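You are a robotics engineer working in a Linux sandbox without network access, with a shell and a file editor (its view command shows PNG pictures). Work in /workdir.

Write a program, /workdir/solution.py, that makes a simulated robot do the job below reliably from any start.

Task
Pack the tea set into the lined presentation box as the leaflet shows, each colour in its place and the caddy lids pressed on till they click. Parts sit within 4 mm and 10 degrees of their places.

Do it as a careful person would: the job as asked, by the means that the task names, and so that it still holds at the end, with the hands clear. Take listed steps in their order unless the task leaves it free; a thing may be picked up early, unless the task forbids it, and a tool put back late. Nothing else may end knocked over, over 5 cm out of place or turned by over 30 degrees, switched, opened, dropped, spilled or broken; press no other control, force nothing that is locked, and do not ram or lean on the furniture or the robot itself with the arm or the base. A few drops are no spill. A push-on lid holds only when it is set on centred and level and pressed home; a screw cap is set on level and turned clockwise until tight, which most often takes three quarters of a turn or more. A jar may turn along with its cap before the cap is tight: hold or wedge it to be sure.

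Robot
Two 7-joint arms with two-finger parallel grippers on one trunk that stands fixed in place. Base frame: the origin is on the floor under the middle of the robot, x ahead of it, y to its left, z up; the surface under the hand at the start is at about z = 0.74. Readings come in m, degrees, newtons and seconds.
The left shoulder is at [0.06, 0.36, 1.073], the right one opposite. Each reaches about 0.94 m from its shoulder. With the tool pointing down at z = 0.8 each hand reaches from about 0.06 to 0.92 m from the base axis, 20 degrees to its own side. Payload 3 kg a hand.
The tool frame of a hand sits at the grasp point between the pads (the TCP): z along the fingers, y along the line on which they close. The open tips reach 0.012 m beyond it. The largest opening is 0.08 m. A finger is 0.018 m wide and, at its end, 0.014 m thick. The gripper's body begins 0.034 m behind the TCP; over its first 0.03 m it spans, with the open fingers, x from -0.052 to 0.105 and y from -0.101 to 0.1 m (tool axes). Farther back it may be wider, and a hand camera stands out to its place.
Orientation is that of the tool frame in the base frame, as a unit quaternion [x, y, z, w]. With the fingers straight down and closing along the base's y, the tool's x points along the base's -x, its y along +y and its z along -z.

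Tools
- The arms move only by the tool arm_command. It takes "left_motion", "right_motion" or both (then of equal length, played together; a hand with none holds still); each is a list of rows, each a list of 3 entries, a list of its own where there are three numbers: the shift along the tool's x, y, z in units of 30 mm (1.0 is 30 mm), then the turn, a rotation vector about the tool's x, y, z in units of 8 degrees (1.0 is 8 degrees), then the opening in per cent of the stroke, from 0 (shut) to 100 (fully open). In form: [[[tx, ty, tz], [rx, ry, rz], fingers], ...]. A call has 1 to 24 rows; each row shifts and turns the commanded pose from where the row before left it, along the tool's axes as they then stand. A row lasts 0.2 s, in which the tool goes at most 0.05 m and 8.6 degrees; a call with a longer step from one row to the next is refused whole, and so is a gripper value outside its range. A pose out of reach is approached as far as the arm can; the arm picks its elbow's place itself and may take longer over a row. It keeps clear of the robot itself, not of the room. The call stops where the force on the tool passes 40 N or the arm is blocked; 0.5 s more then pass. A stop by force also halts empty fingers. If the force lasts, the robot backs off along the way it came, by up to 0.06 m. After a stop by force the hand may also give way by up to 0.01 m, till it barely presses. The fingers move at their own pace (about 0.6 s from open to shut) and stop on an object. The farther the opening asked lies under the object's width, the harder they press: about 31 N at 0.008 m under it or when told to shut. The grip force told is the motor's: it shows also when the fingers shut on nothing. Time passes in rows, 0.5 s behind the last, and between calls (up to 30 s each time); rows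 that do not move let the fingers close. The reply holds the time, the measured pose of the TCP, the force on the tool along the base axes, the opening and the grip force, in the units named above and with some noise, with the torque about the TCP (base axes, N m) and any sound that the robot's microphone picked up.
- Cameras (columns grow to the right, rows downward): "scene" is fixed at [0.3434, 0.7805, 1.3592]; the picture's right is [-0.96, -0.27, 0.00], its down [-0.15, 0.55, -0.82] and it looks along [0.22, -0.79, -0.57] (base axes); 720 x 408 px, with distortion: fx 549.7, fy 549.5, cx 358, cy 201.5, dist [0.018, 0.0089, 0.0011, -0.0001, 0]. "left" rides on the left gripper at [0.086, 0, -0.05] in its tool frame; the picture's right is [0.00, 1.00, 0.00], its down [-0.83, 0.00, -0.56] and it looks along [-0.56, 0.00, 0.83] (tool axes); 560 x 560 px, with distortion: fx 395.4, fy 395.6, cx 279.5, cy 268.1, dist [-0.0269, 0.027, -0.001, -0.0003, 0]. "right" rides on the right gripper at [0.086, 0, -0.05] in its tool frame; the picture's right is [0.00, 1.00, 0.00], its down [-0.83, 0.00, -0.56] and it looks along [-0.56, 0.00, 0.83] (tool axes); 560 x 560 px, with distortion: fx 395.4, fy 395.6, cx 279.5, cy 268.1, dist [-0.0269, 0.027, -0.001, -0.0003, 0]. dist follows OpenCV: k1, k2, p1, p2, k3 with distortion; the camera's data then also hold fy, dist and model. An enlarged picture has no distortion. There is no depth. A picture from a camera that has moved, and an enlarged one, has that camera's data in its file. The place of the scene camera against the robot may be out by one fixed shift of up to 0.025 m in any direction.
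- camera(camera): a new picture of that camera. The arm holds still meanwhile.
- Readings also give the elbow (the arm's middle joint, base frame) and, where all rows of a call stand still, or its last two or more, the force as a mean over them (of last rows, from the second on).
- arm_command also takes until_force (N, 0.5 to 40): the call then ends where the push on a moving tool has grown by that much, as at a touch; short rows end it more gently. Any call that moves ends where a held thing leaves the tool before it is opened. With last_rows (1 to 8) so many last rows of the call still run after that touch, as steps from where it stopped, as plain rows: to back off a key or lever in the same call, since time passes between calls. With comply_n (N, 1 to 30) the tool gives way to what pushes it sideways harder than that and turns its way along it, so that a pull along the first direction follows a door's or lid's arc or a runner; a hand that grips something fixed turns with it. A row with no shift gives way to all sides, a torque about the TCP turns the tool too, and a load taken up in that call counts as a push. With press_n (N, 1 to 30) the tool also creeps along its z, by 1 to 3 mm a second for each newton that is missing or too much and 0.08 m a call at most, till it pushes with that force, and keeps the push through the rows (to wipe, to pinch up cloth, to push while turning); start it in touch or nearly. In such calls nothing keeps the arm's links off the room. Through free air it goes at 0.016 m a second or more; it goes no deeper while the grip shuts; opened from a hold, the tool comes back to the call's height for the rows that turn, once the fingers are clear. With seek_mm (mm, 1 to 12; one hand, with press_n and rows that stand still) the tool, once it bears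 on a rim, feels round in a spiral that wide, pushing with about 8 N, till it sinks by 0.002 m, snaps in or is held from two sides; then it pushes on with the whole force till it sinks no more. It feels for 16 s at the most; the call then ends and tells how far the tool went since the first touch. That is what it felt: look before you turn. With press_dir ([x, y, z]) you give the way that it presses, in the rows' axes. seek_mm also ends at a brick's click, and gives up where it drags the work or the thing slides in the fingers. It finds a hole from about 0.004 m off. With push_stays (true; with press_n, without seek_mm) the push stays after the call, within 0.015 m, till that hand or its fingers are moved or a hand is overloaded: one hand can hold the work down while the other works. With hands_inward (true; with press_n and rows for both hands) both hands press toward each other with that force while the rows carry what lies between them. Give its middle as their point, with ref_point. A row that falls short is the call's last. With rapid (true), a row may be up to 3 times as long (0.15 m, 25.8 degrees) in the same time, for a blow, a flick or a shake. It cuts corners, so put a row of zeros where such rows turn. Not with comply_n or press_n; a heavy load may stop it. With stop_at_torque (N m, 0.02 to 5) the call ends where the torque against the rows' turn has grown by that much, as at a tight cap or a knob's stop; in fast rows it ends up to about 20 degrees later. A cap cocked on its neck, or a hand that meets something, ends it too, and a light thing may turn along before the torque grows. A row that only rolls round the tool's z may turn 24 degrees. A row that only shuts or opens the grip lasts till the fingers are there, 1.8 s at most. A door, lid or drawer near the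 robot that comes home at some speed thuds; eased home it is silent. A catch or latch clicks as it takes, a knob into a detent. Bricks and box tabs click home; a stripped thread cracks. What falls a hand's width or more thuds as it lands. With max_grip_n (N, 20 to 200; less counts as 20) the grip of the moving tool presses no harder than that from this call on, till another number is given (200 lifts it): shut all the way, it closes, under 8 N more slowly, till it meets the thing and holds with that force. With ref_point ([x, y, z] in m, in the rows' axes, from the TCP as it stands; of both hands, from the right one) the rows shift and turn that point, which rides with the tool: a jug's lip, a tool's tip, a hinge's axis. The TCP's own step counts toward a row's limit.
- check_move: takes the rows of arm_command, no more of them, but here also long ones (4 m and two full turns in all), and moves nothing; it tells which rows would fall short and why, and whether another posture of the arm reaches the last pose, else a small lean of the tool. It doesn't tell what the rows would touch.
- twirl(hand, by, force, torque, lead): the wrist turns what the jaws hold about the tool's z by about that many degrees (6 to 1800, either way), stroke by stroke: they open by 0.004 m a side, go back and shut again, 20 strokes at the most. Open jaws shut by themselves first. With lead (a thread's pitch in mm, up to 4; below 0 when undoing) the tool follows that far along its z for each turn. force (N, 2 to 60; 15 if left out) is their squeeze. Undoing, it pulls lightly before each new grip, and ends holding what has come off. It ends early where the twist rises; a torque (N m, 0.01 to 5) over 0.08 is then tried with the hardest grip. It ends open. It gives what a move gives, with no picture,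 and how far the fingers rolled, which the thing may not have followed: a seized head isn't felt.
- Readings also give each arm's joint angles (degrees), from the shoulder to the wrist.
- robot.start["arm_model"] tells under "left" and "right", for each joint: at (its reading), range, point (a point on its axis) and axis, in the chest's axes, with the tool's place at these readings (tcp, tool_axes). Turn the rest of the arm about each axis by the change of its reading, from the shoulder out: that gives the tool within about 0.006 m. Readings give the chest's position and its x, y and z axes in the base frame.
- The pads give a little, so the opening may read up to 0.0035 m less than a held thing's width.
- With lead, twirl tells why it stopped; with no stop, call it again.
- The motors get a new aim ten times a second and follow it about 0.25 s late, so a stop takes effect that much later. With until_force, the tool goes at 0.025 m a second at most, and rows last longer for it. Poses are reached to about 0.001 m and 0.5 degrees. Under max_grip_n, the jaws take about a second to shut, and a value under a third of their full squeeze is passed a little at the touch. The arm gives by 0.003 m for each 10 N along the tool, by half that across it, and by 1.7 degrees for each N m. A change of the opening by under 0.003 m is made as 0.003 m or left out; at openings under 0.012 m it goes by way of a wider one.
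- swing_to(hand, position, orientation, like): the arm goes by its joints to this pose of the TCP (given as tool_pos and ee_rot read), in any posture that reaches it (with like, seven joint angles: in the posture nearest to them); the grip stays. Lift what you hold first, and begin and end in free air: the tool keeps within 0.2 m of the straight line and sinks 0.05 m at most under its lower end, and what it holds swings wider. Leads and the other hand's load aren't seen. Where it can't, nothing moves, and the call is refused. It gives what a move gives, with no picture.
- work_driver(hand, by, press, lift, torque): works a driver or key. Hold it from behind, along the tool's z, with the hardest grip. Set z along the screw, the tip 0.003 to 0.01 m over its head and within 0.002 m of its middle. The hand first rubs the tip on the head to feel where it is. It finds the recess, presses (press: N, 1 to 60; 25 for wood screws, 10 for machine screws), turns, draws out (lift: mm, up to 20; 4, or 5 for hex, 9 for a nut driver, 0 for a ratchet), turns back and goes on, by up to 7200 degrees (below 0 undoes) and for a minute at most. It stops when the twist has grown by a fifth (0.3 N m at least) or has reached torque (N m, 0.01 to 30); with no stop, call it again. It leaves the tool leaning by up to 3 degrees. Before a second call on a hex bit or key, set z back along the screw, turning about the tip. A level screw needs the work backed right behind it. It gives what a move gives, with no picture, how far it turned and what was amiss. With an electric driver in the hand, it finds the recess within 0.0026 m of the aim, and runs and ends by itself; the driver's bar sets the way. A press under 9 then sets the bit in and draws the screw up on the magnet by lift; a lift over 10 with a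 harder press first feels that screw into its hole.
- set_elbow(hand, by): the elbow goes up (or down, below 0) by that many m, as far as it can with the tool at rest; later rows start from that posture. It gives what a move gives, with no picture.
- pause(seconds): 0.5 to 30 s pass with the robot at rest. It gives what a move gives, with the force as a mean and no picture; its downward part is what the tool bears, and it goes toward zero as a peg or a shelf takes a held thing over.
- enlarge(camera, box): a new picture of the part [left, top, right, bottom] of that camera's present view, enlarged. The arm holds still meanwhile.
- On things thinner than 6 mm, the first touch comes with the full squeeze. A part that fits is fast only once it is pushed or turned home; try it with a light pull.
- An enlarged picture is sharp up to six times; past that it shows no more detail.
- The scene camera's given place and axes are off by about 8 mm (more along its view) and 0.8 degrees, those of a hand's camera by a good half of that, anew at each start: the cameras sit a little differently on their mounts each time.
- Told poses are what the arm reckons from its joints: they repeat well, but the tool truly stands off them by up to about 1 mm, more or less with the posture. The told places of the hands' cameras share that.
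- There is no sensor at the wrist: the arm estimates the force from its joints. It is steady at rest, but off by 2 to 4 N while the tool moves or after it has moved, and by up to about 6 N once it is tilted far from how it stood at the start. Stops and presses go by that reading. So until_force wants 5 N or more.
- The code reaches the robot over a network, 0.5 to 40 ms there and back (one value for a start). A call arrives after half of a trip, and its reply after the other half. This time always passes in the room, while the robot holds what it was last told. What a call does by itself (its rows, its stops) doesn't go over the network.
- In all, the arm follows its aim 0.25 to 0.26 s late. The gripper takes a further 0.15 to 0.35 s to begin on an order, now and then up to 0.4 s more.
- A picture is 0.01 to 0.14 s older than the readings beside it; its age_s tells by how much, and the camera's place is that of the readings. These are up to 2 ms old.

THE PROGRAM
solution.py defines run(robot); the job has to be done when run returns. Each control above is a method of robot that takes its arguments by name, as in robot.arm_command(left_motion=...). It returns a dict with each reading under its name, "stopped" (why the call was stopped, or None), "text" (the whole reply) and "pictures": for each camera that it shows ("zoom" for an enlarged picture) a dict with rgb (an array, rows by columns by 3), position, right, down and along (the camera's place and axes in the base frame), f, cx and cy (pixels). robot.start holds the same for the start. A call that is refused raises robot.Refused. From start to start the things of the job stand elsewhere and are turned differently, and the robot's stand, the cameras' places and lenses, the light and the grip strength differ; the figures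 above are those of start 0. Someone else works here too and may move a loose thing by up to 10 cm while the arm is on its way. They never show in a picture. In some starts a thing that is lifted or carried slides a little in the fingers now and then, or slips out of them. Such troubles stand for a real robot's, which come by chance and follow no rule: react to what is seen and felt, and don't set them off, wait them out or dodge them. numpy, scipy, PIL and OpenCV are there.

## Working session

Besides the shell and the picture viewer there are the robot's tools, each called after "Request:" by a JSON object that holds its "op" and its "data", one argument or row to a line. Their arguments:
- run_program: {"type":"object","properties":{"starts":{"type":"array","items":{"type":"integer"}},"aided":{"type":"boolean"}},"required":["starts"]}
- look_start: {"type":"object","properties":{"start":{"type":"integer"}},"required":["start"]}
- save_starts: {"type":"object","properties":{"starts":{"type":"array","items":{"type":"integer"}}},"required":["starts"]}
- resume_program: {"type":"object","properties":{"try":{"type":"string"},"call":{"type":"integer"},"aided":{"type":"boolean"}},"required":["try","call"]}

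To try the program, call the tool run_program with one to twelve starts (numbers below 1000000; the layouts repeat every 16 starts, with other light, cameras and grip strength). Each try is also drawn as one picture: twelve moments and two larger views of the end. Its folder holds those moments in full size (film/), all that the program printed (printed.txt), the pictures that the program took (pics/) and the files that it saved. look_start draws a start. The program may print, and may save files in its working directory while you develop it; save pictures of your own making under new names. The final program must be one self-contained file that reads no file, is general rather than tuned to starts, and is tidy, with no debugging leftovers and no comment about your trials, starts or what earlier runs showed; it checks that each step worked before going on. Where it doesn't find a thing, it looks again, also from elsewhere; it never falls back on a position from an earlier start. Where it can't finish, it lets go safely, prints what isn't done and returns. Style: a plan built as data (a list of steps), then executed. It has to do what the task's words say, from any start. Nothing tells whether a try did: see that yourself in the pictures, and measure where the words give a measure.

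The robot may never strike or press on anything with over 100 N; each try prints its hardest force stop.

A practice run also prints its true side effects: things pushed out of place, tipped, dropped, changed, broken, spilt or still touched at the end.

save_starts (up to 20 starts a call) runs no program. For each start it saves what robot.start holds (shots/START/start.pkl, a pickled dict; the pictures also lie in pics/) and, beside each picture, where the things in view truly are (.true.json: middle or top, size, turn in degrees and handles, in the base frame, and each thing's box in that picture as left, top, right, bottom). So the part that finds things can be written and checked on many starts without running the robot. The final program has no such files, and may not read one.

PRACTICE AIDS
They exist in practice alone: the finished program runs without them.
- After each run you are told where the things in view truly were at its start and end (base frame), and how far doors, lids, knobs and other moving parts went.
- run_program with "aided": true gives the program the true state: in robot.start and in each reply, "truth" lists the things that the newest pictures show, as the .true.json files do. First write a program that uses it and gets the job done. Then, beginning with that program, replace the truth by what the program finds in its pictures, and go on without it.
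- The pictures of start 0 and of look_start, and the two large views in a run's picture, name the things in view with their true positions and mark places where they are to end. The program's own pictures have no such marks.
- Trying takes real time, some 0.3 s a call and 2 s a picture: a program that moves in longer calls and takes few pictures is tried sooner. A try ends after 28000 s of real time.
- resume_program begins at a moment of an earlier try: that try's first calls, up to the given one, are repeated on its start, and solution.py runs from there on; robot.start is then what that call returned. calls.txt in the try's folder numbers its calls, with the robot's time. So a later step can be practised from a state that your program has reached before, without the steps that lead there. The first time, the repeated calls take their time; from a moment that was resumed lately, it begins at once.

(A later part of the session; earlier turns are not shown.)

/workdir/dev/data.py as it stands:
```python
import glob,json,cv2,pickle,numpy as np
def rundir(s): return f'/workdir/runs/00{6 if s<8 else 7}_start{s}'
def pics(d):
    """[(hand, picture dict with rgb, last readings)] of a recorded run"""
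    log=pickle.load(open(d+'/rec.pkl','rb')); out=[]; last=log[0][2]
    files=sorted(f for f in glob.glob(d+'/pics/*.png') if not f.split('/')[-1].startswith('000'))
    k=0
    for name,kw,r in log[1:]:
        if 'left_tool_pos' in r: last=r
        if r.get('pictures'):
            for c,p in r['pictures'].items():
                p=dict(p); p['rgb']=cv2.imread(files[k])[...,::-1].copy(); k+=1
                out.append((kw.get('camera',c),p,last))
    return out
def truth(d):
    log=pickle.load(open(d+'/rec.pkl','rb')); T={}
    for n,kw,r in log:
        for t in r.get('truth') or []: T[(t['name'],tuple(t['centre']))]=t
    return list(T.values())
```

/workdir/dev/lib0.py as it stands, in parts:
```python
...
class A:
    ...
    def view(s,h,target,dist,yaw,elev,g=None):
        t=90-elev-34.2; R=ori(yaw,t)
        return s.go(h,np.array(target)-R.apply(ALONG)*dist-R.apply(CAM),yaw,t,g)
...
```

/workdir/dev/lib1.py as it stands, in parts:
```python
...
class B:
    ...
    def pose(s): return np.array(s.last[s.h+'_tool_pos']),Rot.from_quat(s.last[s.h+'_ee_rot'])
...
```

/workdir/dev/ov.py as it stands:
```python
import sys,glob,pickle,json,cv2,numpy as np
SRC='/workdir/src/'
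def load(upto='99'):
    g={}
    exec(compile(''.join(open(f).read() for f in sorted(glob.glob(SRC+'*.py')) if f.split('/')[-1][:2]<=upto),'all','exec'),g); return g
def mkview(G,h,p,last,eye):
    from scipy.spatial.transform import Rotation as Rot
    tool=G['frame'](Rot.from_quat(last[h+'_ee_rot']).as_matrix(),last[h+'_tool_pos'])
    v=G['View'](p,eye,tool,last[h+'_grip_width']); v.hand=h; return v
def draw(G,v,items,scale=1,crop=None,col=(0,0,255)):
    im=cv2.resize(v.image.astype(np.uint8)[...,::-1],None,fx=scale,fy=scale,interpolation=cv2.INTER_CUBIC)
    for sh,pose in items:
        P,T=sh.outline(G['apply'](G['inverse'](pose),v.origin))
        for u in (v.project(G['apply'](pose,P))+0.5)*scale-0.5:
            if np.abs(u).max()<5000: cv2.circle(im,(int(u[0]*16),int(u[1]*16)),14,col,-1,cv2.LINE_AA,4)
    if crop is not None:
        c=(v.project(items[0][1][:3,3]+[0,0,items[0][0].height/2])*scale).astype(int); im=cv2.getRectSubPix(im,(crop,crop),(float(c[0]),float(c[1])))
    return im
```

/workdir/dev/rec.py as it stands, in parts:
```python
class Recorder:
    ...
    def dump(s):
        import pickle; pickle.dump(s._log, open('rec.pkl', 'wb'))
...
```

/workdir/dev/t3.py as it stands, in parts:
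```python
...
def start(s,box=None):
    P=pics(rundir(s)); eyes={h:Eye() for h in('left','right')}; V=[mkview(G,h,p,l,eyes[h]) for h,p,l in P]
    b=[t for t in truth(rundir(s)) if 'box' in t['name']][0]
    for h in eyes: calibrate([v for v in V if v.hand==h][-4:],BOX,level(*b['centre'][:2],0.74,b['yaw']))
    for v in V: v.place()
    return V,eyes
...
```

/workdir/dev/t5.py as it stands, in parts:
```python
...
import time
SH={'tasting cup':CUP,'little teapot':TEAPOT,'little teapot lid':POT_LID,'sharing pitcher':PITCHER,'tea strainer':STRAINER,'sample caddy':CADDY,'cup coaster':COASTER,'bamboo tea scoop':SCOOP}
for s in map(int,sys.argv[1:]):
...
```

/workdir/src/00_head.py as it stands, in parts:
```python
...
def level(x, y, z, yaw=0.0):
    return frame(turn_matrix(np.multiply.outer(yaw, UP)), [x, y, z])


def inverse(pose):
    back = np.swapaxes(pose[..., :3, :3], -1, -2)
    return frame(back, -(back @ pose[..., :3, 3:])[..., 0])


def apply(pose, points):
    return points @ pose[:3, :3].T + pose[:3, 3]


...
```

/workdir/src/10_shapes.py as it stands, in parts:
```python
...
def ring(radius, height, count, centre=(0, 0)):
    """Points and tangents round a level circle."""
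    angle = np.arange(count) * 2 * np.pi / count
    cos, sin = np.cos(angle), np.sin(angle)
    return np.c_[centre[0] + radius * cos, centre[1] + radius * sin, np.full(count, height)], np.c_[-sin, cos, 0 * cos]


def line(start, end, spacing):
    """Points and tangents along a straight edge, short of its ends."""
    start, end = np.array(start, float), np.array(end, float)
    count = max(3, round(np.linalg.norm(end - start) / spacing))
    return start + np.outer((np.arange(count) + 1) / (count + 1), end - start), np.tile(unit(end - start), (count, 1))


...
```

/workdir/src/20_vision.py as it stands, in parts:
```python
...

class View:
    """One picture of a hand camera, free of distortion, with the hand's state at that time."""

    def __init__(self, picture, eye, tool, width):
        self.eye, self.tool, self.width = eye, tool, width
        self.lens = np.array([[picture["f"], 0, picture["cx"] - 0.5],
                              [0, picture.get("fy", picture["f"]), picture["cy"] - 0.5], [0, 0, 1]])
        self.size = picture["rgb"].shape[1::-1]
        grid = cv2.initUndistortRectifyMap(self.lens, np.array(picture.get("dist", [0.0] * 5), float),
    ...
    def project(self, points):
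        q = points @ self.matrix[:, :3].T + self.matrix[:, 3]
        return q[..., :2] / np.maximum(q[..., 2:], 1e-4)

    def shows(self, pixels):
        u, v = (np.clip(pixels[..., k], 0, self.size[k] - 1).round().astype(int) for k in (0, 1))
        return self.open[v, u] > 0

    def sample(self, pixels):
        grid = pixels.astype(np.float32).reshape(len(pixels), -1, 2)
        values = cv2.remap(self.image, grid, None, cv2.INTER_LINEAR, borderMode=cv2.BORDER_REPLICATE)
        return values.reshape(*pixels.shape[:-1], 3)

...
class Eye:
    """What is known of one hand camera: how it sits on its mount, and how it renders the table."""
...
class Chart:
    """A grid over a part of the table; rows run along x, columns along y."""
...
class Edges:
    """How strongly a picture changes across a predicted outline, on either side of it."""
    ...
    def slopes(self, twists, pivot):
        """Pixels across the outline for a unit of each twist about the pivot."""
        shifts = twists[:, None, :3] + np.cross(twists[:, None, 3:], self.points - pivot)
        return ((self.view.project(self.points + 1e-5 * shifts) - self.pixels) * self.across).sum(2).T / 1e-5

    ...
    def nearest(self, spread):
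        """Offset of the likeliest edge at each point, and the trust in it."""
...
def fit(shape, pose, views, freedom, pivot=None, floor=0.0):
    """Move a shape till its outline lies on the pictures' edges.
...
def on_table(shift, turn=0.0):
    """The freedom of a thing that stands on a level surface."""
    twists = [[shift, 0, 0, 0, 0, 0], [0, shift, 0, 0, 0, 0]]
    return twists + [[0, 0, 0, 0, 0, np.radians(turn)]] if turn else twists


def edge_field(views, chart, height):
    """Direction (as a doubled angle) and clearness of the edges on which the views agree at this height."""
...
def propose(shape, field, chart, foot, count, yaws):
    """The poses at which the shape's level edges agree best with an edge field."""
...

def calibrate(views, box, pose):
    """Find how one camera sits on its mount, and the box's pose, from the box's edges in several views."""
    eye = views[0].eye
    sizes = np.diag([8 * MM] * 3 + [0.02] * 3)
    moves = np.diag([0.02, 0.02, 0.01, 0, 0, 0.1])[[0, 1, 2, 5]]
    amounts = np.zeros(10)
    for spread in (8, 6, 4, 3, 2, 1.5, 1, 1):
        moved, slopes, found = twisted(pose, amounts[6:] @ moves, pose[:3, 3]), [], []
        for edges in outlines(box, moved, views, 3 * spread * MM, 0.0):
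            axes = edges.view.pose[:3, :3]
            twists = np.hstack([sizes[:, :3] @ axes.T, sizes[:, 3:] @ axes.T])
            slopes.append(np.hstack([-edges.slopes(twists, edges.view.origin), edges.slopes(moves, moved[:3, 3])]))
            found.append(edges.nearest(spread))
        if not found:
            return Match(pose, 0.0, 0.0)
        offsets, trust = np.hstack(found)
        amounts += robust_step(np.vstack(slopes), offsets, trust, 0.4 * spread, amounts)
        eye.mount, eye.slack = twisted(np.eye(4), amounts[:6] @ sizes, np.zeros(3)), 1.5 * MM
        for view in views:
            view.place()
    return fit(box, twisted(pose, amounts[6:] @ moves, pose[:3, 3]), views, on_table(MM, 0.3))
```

```bash
cd /workdir; python - <<'E'
s=open('src/20_vision.py').read()
s=s.replace('''def calibrate(views, box, pose):
    """Find how one camera sits on its mount, and the box's pose, from the box's edges in several views."""''','''def calibrate(views, box, pose, height_doubt):
    """Find how one camera sits on its mount, and the box's pose, from the box's edges in several views."""''')
s=s.replace("moves = np.diag([0.02, 0.02, 0.01, 0, 0, 0.1])","moves = np.diag([0.02, 0.02, height_doubt, 0, 0, 0.1])")
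s=s.replace('''    amounts = np.zeros(10)
''','''    amounts = np.r_[np.r_[eye.mount[:3, 3], Rotation.from_matrix(eye.mount[:3, :3]).as_rotvec()] / np.diag(sizes),
                    np.zeros(4)]
''')
s+='''def colours(view, points):
    """The colours of those points that the view shows."""
    pixels = view.project(points)
    return view.sample(pixels[:, None])[:, 0][view.shows(pixels)]


def tint(views, points):
    """Median colour at these points against the table's: (brightness, redness, yellowness) as log ratios."""
    seen = np.vstack([(colours(view, points) + 8) / (view.eye.wood + 8) for view in views])
    return np.median(np.log(seen) @ OPPONENT, axis=0) if len(seen) else np.full(3, np.nan)


'''
s=s.replace('''class View:''','''OPPONENT = np.array([[1 / 3, 1 / 3, 1 / 3], [1, -1, 0], [0.5, 0.5, -1]]).T


class View:''',1)
open('src/20_vision.py','w').write(s)
E
cd dev; sed -i 's/,b\[.yaw.\]))$/,b["yaw"]),0)/; s/,170))$/,170),0)/' t3.py; cat > t6.py <<'E'
from t3 import *
import time
SH={'tasting cup':CUP,'little teapot':TEAPOT,'little teapot lid':POT_LID,'sharing pitcher':PITCHER,'tea strainer':STRAINER,'sample caddy':CADDY,'cup coaster':COASTER,'bamboo tea scoop':SCOOP,'lid':CADDY_LID}
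PAINT={CUP:[(22,27.3),(18,20)],CADDY:[(21.6,50)],CADDY_LID:[(12,17.5)],PITCHER:[(23.2,48)],STRAINER:[(21,14.5),(28,20)],POT_LID:[(13,11)],TEAPOT:[(24,43)]}
out=[]
for s in map(int,sys.argv[1:]):
    P=pics(rundir(s)); eyes={h:Eye() for h in('left','right')}; V=[mkview(G,h,p,l,eyes[h]) for h,p,l in P]
    T=truth(rundir(s)); b=[t for t in T if 'box' in t['name']][0]; box=level(*b['centre'][:2],.74,b['yaw'])
    W=[v for i,v in enumerate(V) if 1<=i<=6 or 11<=i<=16]
    for h in eyes:
        w=[v for v in W if v.hand==h]; calibrate(w,BOX,box,0)
        g=np.stack(np.meshgrid(np.arange(.33,.85,.02),np.arange(-.36,.38,.02),[.74]),-1).reshape(-1,3); g=g[(np.abs(apply(inverse(box),g)[:,:2])>BOX.half+.03).any(1)]
        eyes[h].wood=np.median(np.vstack([colours(v,g) for v in w]),0)
        if s<3: print(h,[np.median(colours(v,g),0).round().tolist() for v in w])
    t0=time.time(); ch=Chart((0.28,-0.56),(1.02,0.46),0.0015); F={}
    for name,sh in SH.items():
        z=round(sh.plan[0][0,2]+(0.005 if sh is COASTER else 0),3)
        if z not in F: F[z]=edge_field(W,ch,.74+z)
        ang=isinstance(sh,Angular)
        for k,p in enumerate(propose(sh,F[z],ch,.745 if sh is COASTER else .74,30 if sh is CUP else 14,np.arange(0,180,4 if sh is SCOOP else 8) if ang else [0])):
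            if (np.abs(apply(inverse(box),p[:3,3])[:2])<BOX.half).all(): continue
            m=fit(sh,p,W,on_table(2*MM,4) if ang else on_table(2*MM))
            pts=np.vstack([ring(r*MM,zz*MM,16)[0] for r,zz in PAINT[sh]]) if not ang else line([0,-.025,.054],[0,.025,.054],.003)[0] if sh is COASTER else np.vstack([line([-.055,y,.02],[.055,y,.02],.005)[0] for y in(-.0065,.0065)])
            c=tint(W,apply(m.pose,pts)); tr=min(T,key=lambda t:np.hypot(*(t['centre'][:2]-m.pose[:2,3]))); d=np.hypot(*(tr['centre'][:2]-m.pose[:2,3]))
            out.append((s,name,k,m.pose,m.score,m.seen,c,tr['name'],d))
    print(s,round(time.time()-t0,1),[e.wood.round() for e in eyes.values()])
pickle.dump(out,open('cand%s.pkl'%sys.argv[1],'wb'))
E
export OMP_NUM_THREADS=1; (python t6.py 0 1 2 3 4 5 6 7 &  python t6.py 8 9 10 11 12 13 14 15; wait); cat > t7.py <<'E'
import pickle,numpy as np
C=pickle.load(open('cand0.pkl','rb'))+pickle.load(open('cand8.pkl','rb'))
np.set_printoptions(precision=2,suppress=True,linewidth=200)
for name in sorted({c[1] for c in C}):
    A=[c for c in C if c[1]==name]; tp=[c for c in A if c[7]==name and c[8]<(0.009 if 'teapot' in name else 0.004)]
    fp=sorted([c for c in A if not any(c is t for t in tp)],key=lambda c:-c[4])
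    print('==',name,len(tp))
    if tp:
        sc=np.array([c[4] for c in tp]); col=np.array([c[6] for c in tp]); print(' score',np.sort(sc)[:4],np.median(sc),'rank max',max(c[2] for c in tp),'err',np.percentile([c[8]*1e3 for c in tp],[50,100]),'col',col.min(0),col.max(0))
    print(' other scores',np.array([c[4] for c in fp])[::max(1,len(fp)//60)][:22])
E
python t7.py
```

```text
8 10.2 [array([168., 142., 103.], dtype=float32), array([162., 142., 105.], dtype=float32)]
9 8.8 [array([149., 125.,  90.], dtype=float32), array([148., 126.,  90.], dtype=float32)]
10 10.0 [array([158., 139., 106.], dtype=float32), array([166., 146., 109.], dtype=float32)]
11 10.4 [array([185., 160., 122.], dtype=float32), array([187., 152., 110.], dtype=float32)]
12 8.2 [array([168., 148., 114.], dtype=float32), array([230., 201., 156.], dtype=float32)]
13 10.4 [array([144., 127.,  95.], dtype=float32), array([129., 113.,  82.], dtype=float32)]
14 9.6 [array([163., 139., 102.], dtype=float32), array([173., 147., 108.], dtype=float32)]
15 9.6 [array([165., 150., 117.], dtype=float32), array([159., 140., 106.], dtype=float32)]
left [[178.0, 152.0, 113.0], [168.0, 142.0, 103.0], [157.0, 132.0, 94.0], [177.0, 150.0, 108.0], [131.0, 114.0, 83.0], [170.0, 146.0, 109.0]]
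right [[189.0, 164.0, 121.0], [188.0, 164.0, 120.0], [162.0, 141.0, 102.0], [192.0, 169.0, 126.0], [166.0, 143.0, 106.0], [163.0, 141.0, 104.0]]
0 10.0 [array([168., 142., 104.], dtype=float32), array([181., 158., 117.], dtype=float32)]
left [[167.0, 145.0, 109.0], [190.0, 166.0, 125.0], [165.0, 142.0, 106.0], [175.0, 152.0, 113.0], [141.0, 121.0, 90.0], [195.0, 172.0, 131.0]]
right [[202.0, 175.0, 130.0], [194.0, 167.0, 123.0], [185.0, 160.0, 118.0], [188.0, 164.0, 124.0], [169.0, 146.0, 105.0], [171.0, 148.0, 108.0]]
1 10.2 [array([170., 148., 112.], dtype=float32), array([188., 163., 121.], dtype=float32)]
left [[169.0, 143.0, 101.0], [145.0, 122.0, 88.0], [120.0, 99.0, 71.0], [150.0, 126.0, 88.0], [127.0, 104.0, 76.0], [162.0, 139.0, 102.0]]
right [[142.0, 120.0, 80.0], [123.0, 101.0, 67.0], [124.0, 104.0, 69.0], [151.0, 128.0, 89.0], [114.0, 95.0, 64.0], [109.0, 90.0, 61.0]]
2 10.3 [array([148., 125.,  89.], dtype=float32), array([132., 111.,  76.], dtype=float32)]
3 10.4 [array([172., 144., 104.], dtype=float32), array([162., 139., 104.], dtype=float32)]
4 9.6 [array([180., 151., 107.], dtype=float32), array([163., 139., 102.], dtype=float32)]
5 9.5 [array([211., 172., 121.], dtype=float32), array([180., 158., 116.], dtype=float32)]
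6 9.9 [array([217., 184., 137.], dtype=float32), array([187., 163., 127.], dtype=float32)]
7 9.3 [array([199., 174., 132.], dtype=float32), array([193., 167., 124.], dtype=float32)]
== bamboo tea scoop 1
 score [0.92] 0.9170161804862731 rank max 1 err [0.5 0.5] col [-0.17  0.09  0.18] [-0.17  0.09  0.18]
 other scores [0.93 0.91 0.88 0.87 0.86 0.85 0.84 0.84 0.82 0.81 0.79 0.78 0.77 0.75 0.58 0.55 0.53 0.53 0.53 0.52 0.52 0.51]
== cup coaster 54
 score [0.63 0.68 0.69 0.69] 0.7622336318645702 rank max 4 err [0.76 2.21] col [-0.19  0.1   0.2 ] [-0.05  0.13  0.26]
 other scores [0.79 0.76 0.73 0.73 0.72 0.68 0.64 0.57 0.56 0.54 0.54 0.53 0.52 0.52 0.52 0.51 0.51 0.51 0.5  0.5  0.49 0.49]
== lid 0
 other scores [0.97 0.95 0.94 0.94 0.93 0.9  0.9  0.88 0.88 0.87 0.84 0.8  0.77 0.76 0.75 0.73 0.72 0.7  0.69 0.68 0.68 0.67]
== little teapot 16
 score [0.54 0.56 0.58 0.59] 0.6114332216120238 rank max 4 err [6.26 7.69] col [-0.03 -0.33 -0.45] [ 0.18 -0.29 -0.38]
 other scores [0.49 0.45 0.43 0.42 0.42 0.41 0.4  0.4  0.39 0.38 0.37 0.37 0.36 0.36 0.36 0.35 0.35 0.34 0.34 0.34 0.34 0.33]
== little teapot lid 16
 score [0.78 0.79 0.79 0.79] 0.8729192767661236 rank max 0 err [0.96 1.65] col [-0.   -0.32 -0.45] [ 0.18 -0.29 -0.39]
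 other scores [0.79 0.75 0.72 0.69 0.68 0.68 0.67 0.67 0.66 0.66 0.66 0.65 0.65 0.65 0.64 0.64 0.64 0.63 0.63 0.63 0.62 0.62]
== sample caddy 32
 score [0.64 0.69 0.71 0.72] 0.8189888171935962 rank max 1 err [0.61 2.28] col [-0.7  -0.42 -0.29] [-0.29  0.59  0.15]
 other scores [0.84 0.7  0.67 0.66 0.66 0.64 0.62 0.61 0.56 0.56 0.56 0.54 0.53 0.53 0.53 0.51 0.51 0.51 0.51 0.5  0.5  0.5 ]
== sharing pitcher 16
 score [0.69 0.74 0.75 0.76] 0.7706184949820992 rank max 1 err [0.96 1.65] col [-0.14 -0.31 -0.43] [ 0.05 -0.27 -0.36]
 other scores [0.69 0.65 0.64 0.63 0.62 0.6  0.6  0.59 0.58 0.57 0.56 0.56 0.55 0.53 0.53 0.52 0.52 0.51 0.51 0.5  0.5  0.5 ]
== tasting cup 96
 score [0.66 0.68 0.72 0.75] 0.8455432741118052 rank max 7 err [0.97 2.35] col [-0.96 -0.4  -0.74] [0.33 0.22 0.4 ]
 other scores [0.97 0.96 0.94 0.93 0.93 0.92 0.91 0.91 0.89 0.88 0.86 0.82 0.68 0.67 0.65 0.65 0.64 0.63 0.62 0.61 0.6  0.59]
== tea strainer 16
 score [0.76 0.82 0.83 0.84] 0.8414911999124686 rank max 0 err [0.81 2.09] col [-0.09 -0.32 -0.44] [ 0.07 -0.25 -0.35]
 other scores [0.57 0.55 0.55 0.55 0.54 0.53 0.53 0.52 0.51 0.51 0.51 0.51 0.51 0.5  0.5  0.5  0.5  0.5  0.5  0.5  0.49 0.49]
```

```bash
cd /workdir/dev; cat > t7.py <<'E'
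import pickle,numpy as np
from data import *
C=pickle.load(open('cand0.pkl','rb'))+pickle.load(open('cand8.pkl','rb'))
np.set_printoptions(precision=2,suppress=True,linewidth=200)
from scipy.cluster.hierarchy import fclusterdata
for name,thr in (('tasting cup',.62),('sample caddy',.6),('lid',.66),('bamboo tea scoop',.6),('cup coaster',.56)):
    A=[c for c in C if c[1]==name and c[4]>thr]; X=np.array([c[6] for c in A]); lab=fclusterdata(X*[.4,1,1],0.13,'distance',method='average')
    print('==',name)
    for l in np.unique(lab):
        B=[c for c,k in zip(A,lab) if k==l]; x=X[lab==l]
        from collections import Counter
        print(len(B),x.mean(0),x.std(0),'score',round(min(c[4] for c in B),2),round(np.median([c[4] for c in B]),2),round(max(c[4] for c in B),2),dict(Counter(c[7] if c[8]<.015 else '-' for c in B)))
print('close calls')
for s in range(16):
    A=[c for c in C if c[0]==s]
    for c in A:
        if c[1]==c[7] and c[8]<.009 and c[1]!='cup coaster':
            for d in A:
                if d[1]!=c[1] and np.linalg.norm(d[3][:2,3]-c[3][:2,3])<.03 and d[4]>c[4]-.08 and np.abs(d[6]-c[6])[1:].max()<.25: print(s,c[1],round(c[4],2),'|',d[1],round(d[4],2),d[6]-c[6])
for s in range(16):
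    b=[t for t in truth(rundir(s)) if 'box' in t['name']][0]['centre']
    A=[c for c in C if c[0]==s and c[1]=='tasting cup' and c[4]>.7]
    print(s,'own max',round(max(np.hypot(*(c[3][:2,3]-b[:2])) for c in A if c[8]<.004),2),'miny',round(min(c[3][1,3] for c in A if c[8]<.004),2),[(c[3][:2,3].round(2).tolist(),round(np.hypot(*(c[3][:2,3]-b[:2])),2)) for c in A if c[8]>.004])
E
python t7.py | sed 's/np.float64//g'
```

```text
== tasting cup
26 [-0.43 -0.28 -0.71] [0.05 0.01 0.02] score 0.72 0.85 0.96 {'tasting cup': 16, '-': 10}
16 [ 0.02  0.16 -0.17] [0.07 0.02 0.01] score 0.83 0.88 0.97 {'tasting cup': 16}
31 [ 0.21 -0.12 -0.3 ] [0.06 0.   0.01] score 0.79 0.91 0.97 {'-': 15, 'tasting cup': 16}
14 [-0.13 -0.32 -0.44] [0.04 0.01 0.02] score 0.62 0.65 0.7 {'tea strainer': 14}
16 [-0.27 -0.35 -0.23] [0.07 0.02 0.01] score 0.66 0.77 0.91 {'tasting cup': 16}
16 [-0.74 -0.08 -0.29] [0.07 0.01 0.01] score 0.77 0.81 0.91 {'tasting cup': 16}
3 [-0.96 -0.21 -0.03] [0.1  0.01 0.  ] score 0.63 0.63 0.65 {'sample caddy': 3}
1 [-1.17 -0.37 -0.21] [0. 0. 0.] score 0.75 0.75 0.75 {'sample caddy': 1}
16 [-0.09  0.03  0.36] [0.07 0.01 0.02] score 0.83 0.86 0.92 {'tasting cup': 16}
3 [-0.91  0.18  0.02] [0.1  0.01 0.01] score 0.63 0.67 0.68 {'sample caddy': 3}
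5 [-0.61  0.56  0.11] [0.05 0.02 0.01] score 0.82 0.88 0.91 {'-': 5}
4 [-0.55  0.44  0.03] [0.04 0.02 0.02] score 0.85 0.92 0.94 {'-': 4}
== sample caddy
16 [-0.24 -0.32 -0.43] [0.03 0.01 0.01] score 0.61 0.66 0.7 {'sharing pitcher': 16}
16 [-0.46 -0.35 -0.24] [0.06 0.04 0.02] score 0.69 0.82 0.93 {'sample caddy': 16}
1 [-0.03 -0.26 -0.2 ] [0. 0. 0.] score 0.77 0.77 0.77 {'tasting cup': 1}
2 [-0.34 -0.06 -0.19] [0.08 0.   0.01] score 0.67 0.73 0.79 {'tasting cup': 2}
1 [-0.14 -0.07 -0.07] [0. 0. 0.] score 0.64 0.64 0.64 {'-': 1}
1 [ 0.21  0.12 -0.17] [0. 0. 0.] score 0.84 0.84 0.84 {'tasting cup': 1}
6 [-0.4   0.4   0.01] [0.08 0.01 0.03] score 0.73 0.81 0.91 {'sample caddy': 6}
10 [-0.53  0.5   0.1 ] [0.08 0.04 0.03] score 0.64 0.83 0.93 {'sample caddy': 10}
1 [0.13 0.01 0.26] [0. 0. 0.] score 0.62 0.62 0.62 {'tasting cup': 1}
== lid
5 [-0.97 -0.33 -0.82] [0.06 0.02 0.02] score 0.71 0.75 0.76 {'-': 5}
5 [-0.66 -0.38 -0.25] [0.03 0.02 0.01] score 0.67 0.68 0.83 {'tasting cup': 5}
16 [-0.47 -0.51 -0.32] [0.08 0.03 0.01] score 0.8 0.9 0.97 {'-': 16}
8 [-0.24 -0.32 -0.43] [0.07 0.01 0.02] score 0.66 0.67 0.76 {'tea strainer': 8}
13 [-0.21 -0.13 -0.31] [0.08 0.01 0.01] score 0.67 0.7 0.77 {'-': 9, 'tasting cup': 4}
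2 [-1.14 -0.2   0.01] [0.14 0.   0.02] score 0.67 0.76 0.84 {'sample caddy': 2}
2 [-1.33 -0.08 -0.28] [0.   0.01 0.  ] score 0.66 0.69 0.72 {'tasting cup': 2}
1 [-1.   -0.08 -0.29] [0. 0. 0.] score 0.8 0.8 0.8 {'tasting cup': 1}
5 [-0.48  0.05  0.43] [0.04 0.   0.05] score 0.66 0.66 0.72 {'tasting cup': 5}
1 [-1.38  0.98  0.37] [0. 0. 0.] score 0.77 0.77 0.77 {'-': 1}
1 [-1.46  1.18  0.51] [0. 0. 0.] score 0.67 0.67 0.67 {'-': 1}
2 [-0.35  0.23 -0.17] [0.08 0.01 0.01] score 0.67 0.78 0.88 {'tasting cup': 2}
4 [-0.44  0.6   0.07] [0.04 0.02 0.01] score 0.84 0.89 0.94 {'-': 4}
12 [-0.51  0.72  0.15] [0.07 0.03 0.03] score 0.78 0.91 0.95 {'-': 12}
1 [-1.    0.61  0.1 ] [0. 0. 0.] score 0.76 0.76 0.76 {'-': 1}
== bamboo tea scoop
29 [-0.12  0.07  0.14] [0.05 0.01 0.02] score 0.6 0.84 0.93 {'-': 27, 'bamboo tea scoop': 2}
== cup coaster
2 [ 0.49 -0.11 -0.29] [0. 0. 0.] score 0.68 0.69 0.71 {'-': 2}
1 [ 0.04 -0.1  -0.27] [0. 0. 0.] score 0.57 0.57 0.57 {'-': 1}
66 [-0.14  0.12  0.23] [0.04 0.01 0.02] score 0.63 0.76 0.86 {'cup coaster': 55, '-': 11}
1 [-0.7   0.39  0.1 ] [0. 0. 0.] score 0.57 0.57 0.57 {'-': 1}
close calls
4 little teapot 0.59 | tasting cup 0.51 [-0.08  0.03  0.02]
5 sharing pitcher 0.75 | sample caddy 0.7 [-0.18 -0.03 -0.02]
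7 tasting cup 0.66 | lid 0.68 [-0.27  0.02 -0.03]
7 sharing pitcher 0.69 | sample caddy 0.64 [-0.17 -0.03 -0.03]
7 tea strainer 0.76 | little teapot lid 0.69 [-0.37 -0.08 -0.08]
7 sample caddy 0.74 | tasting cup 0.75 [-0.6  -0.02  0.  ]
7 sample caddy 0.74 | lid 0.84 [-0.72  0.15  0.25]
9 little teapot 0.63 | sharing pitcher 0.58 [-0.04 -0.   -0.  ]
11 sharing pitcher 0.77 | sample caddy 0.69 [-0.16 -0.04 -0.03]
12 little teapot 0.56 | sharing pitcher 0.51 [-0.08  0.01 -0.  ]
12 little teapot 0.56 | sharing pitcher 0.49 [-0.12  0.01  0.02]
12 little teapot 0.56 | sample caddy 0.51 [-0.09  0.01  0.  ]
13 tasting cup 0.91 | lid 0.83 [-0.31  0.01 -0.02]
15 tasting cup 0.75 | lid 0.69 [-0.42 -0.   -0.03]
15 little teapot 0.62 | sharing pitcher 0.55 [-0.05 -0.01 -0.01]
0 own max 0.33 miny -0.06 [([0.6, -0.4], (0.46)), ([0.68, -0.48], (0.53)), ([0.6, -0.48], (0.54))]
1 own max 0.35 miny -0.05 [([0.6, -0.4], (0.45)), ([0.68, -0.48], (0.52)), ([0.6, -0.48], (0.53))]
2 own max 0.31 miny 0.08 [([0.6, -0.4], (0.46)), ([0.68, -0.48], (0.53)), ([0.6, -0.48], (0.54))]
3 own max 0.37 miny -0.07 [([0.59, -0.5], (0.46))]
4 own max 0.32 miny 0.08 [([0.59, -0.4], (0.46)), ([0.67, -0.48], (0.53)), ([0.59, -0.48], (0.54))]
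5 own max 0.38 miny 0.17 [([0.54, -0.45], (0.46)), ([0.63, -0.53], (0.53)), ([0.55, -0.53], (0.54))]
6 own max 0.29 miny -0.04 [([0.6, -0.5], (0.45))]
7 own max 0.35 miny -0.09 [([0.39, -0.37], (0.36))]
8 own max 0.33 miny 0.12 [([0.55, -0.45], (0.46)), ([0.63, -0.53], (0.53)), ([0.55, -0.53], (0.54))]
9 own max 0.3 miny 0.1 [([0.63, -0.43], (0.53)), ([0.55, -0.35], (0.46)), ([0.55, -0.43], (0.54))]
10 own max 0.3 miny 0.13 [([0.55, -0.45], (0.46)), ([0.63, -0.53], (0.53)), ([0.55, -0.53], (0.54))]
11 own max 0.33 miny -0.14 [([0.6, -0.5], (0.46))]
12 own max 0.43 miny 0.07 [([0.55, -0.45], (0.46)), ([0.63, -0.53], (0.53)), ([0.55, -0.53], (0.54))]
13 own max 0.34 miny 0.13 [([0.54, -0.45], (0.46)), ([0.62, -0.53], (0.53))]
14 own max 0.39 miny 0.08 [([0.54, -0.5], (0.46))]
15 own max 0.33 miny 0.0 [([0.55, -0.5], (0.46)), ([0.86, -0.32], (0.35))]
```

```bash
cd /workdir/dev
cat > t8.py <<'E'
from t3 import *
from scipy.optimize import least_squares
for s in (0,6,12):
    V,eyes=start(s); b=[t for t in truth(rundir(s)) if 'box' in t['name']][0]; res={}
    for h in eyes:
        W=[v for v in V if v.hand==h][-4:]; pose=fit(BOX,level(*b['centre'][:2],.74,b['yaw']),W,on_table(2*MM,1)).pose
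        for v in W:
            e=apply(inverse(pose),v.origin)
            for ax in(0,1):
                for sg in(1,-1):
                    for nm,ins,z in(('junction',.003,.024),('innertop',.003,.038),('outertop',0,.038)):
                        n=np.eye(3)[ax]*sg; t=np.eye(3)[1-ax]*(BOX.half[1-ax]-.01); c=n*(BOX.half[ax]-ins)+[0,0,z]
                        out=(e-c)@n
                        if (nm=='innertop')!=(out>0) or abs(out)<.02: continue
                        P,T=line(c-t,c+t,.005); E=Edges(v,apply(pose,P),T@pose[:3,:3].T,6)
                        if len(E.points)<15: continue
                        o,w=E.nearest(3); sl=E.slopes(np.array([[*(pose[:3,:3]@n),0,0,0],[0,0,1,0,0,0.]]),pose[:3,3])
                        res.setdefault((nm,ax),[]).append((np.median(o/sl[:,0])*1e3,np.median(sl[:,1]/sl[:,0])))
    for k,v in sorted(res.items()):
        v=np.array(v); print(s,k,len(v),'mean',v[:,0].mean().round(2),'sd',v[:,0].std().round(2),'fit dz,dn',np.polyfit(v[:,1],v[:,0],1).round(2) if len(v)>3 else '')
E
python t8.py
```

```text
0 ('junction', 0) 10 mean 0.14 sd 0.15 fit dz,dn [ 0.18 -0.  ]
0 ('junction', 1) 13 mean 0.13 sd 0.22 fit dz,dn [ 0.28 -0.04]
0 ('outertop', 0) 8 mean -0.46 sd 0.39 fit dz,dn [-0.78  0.2 ]
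0 ('outertop', 1) 14 mean -0.23 sd 0.18 fit dz,dn [-0.22 -0.09]
6 ('junction', 0) 13 mean 0.22 sd 0.2 fit dz,dn [0.2  0.05]
6 ('junction', 1) 13 mean 0.14 sd 0.2 fit dz,dn [ 0.4  -0.11]
6 ('outertop', 0) 11 mean -0.42 sd 0.32 fit dz,dn [-0.54  0.1 ]
6 ('outertop', 1) 13 mean -0.37 sd 0.18 fit dz,dn [-0.53 -0.01]
12 ('junction', 0) 10 mean 0.12 sd 0.17 fit dz,dn [0.13 0.02]
12 ('junction', 1) 14 mean 0.06 sd 0.16 fit dz,dn [ 0.21 -0.05]
12 ('outertop', 0) 7 mean -0.47 sd 0.36 fit dz,dn [-0.72  0.16]
12 ('outertop', 1) 14 mean -0.22 sd 0.14 fit dz,dn [-0.26 -0.06]
```

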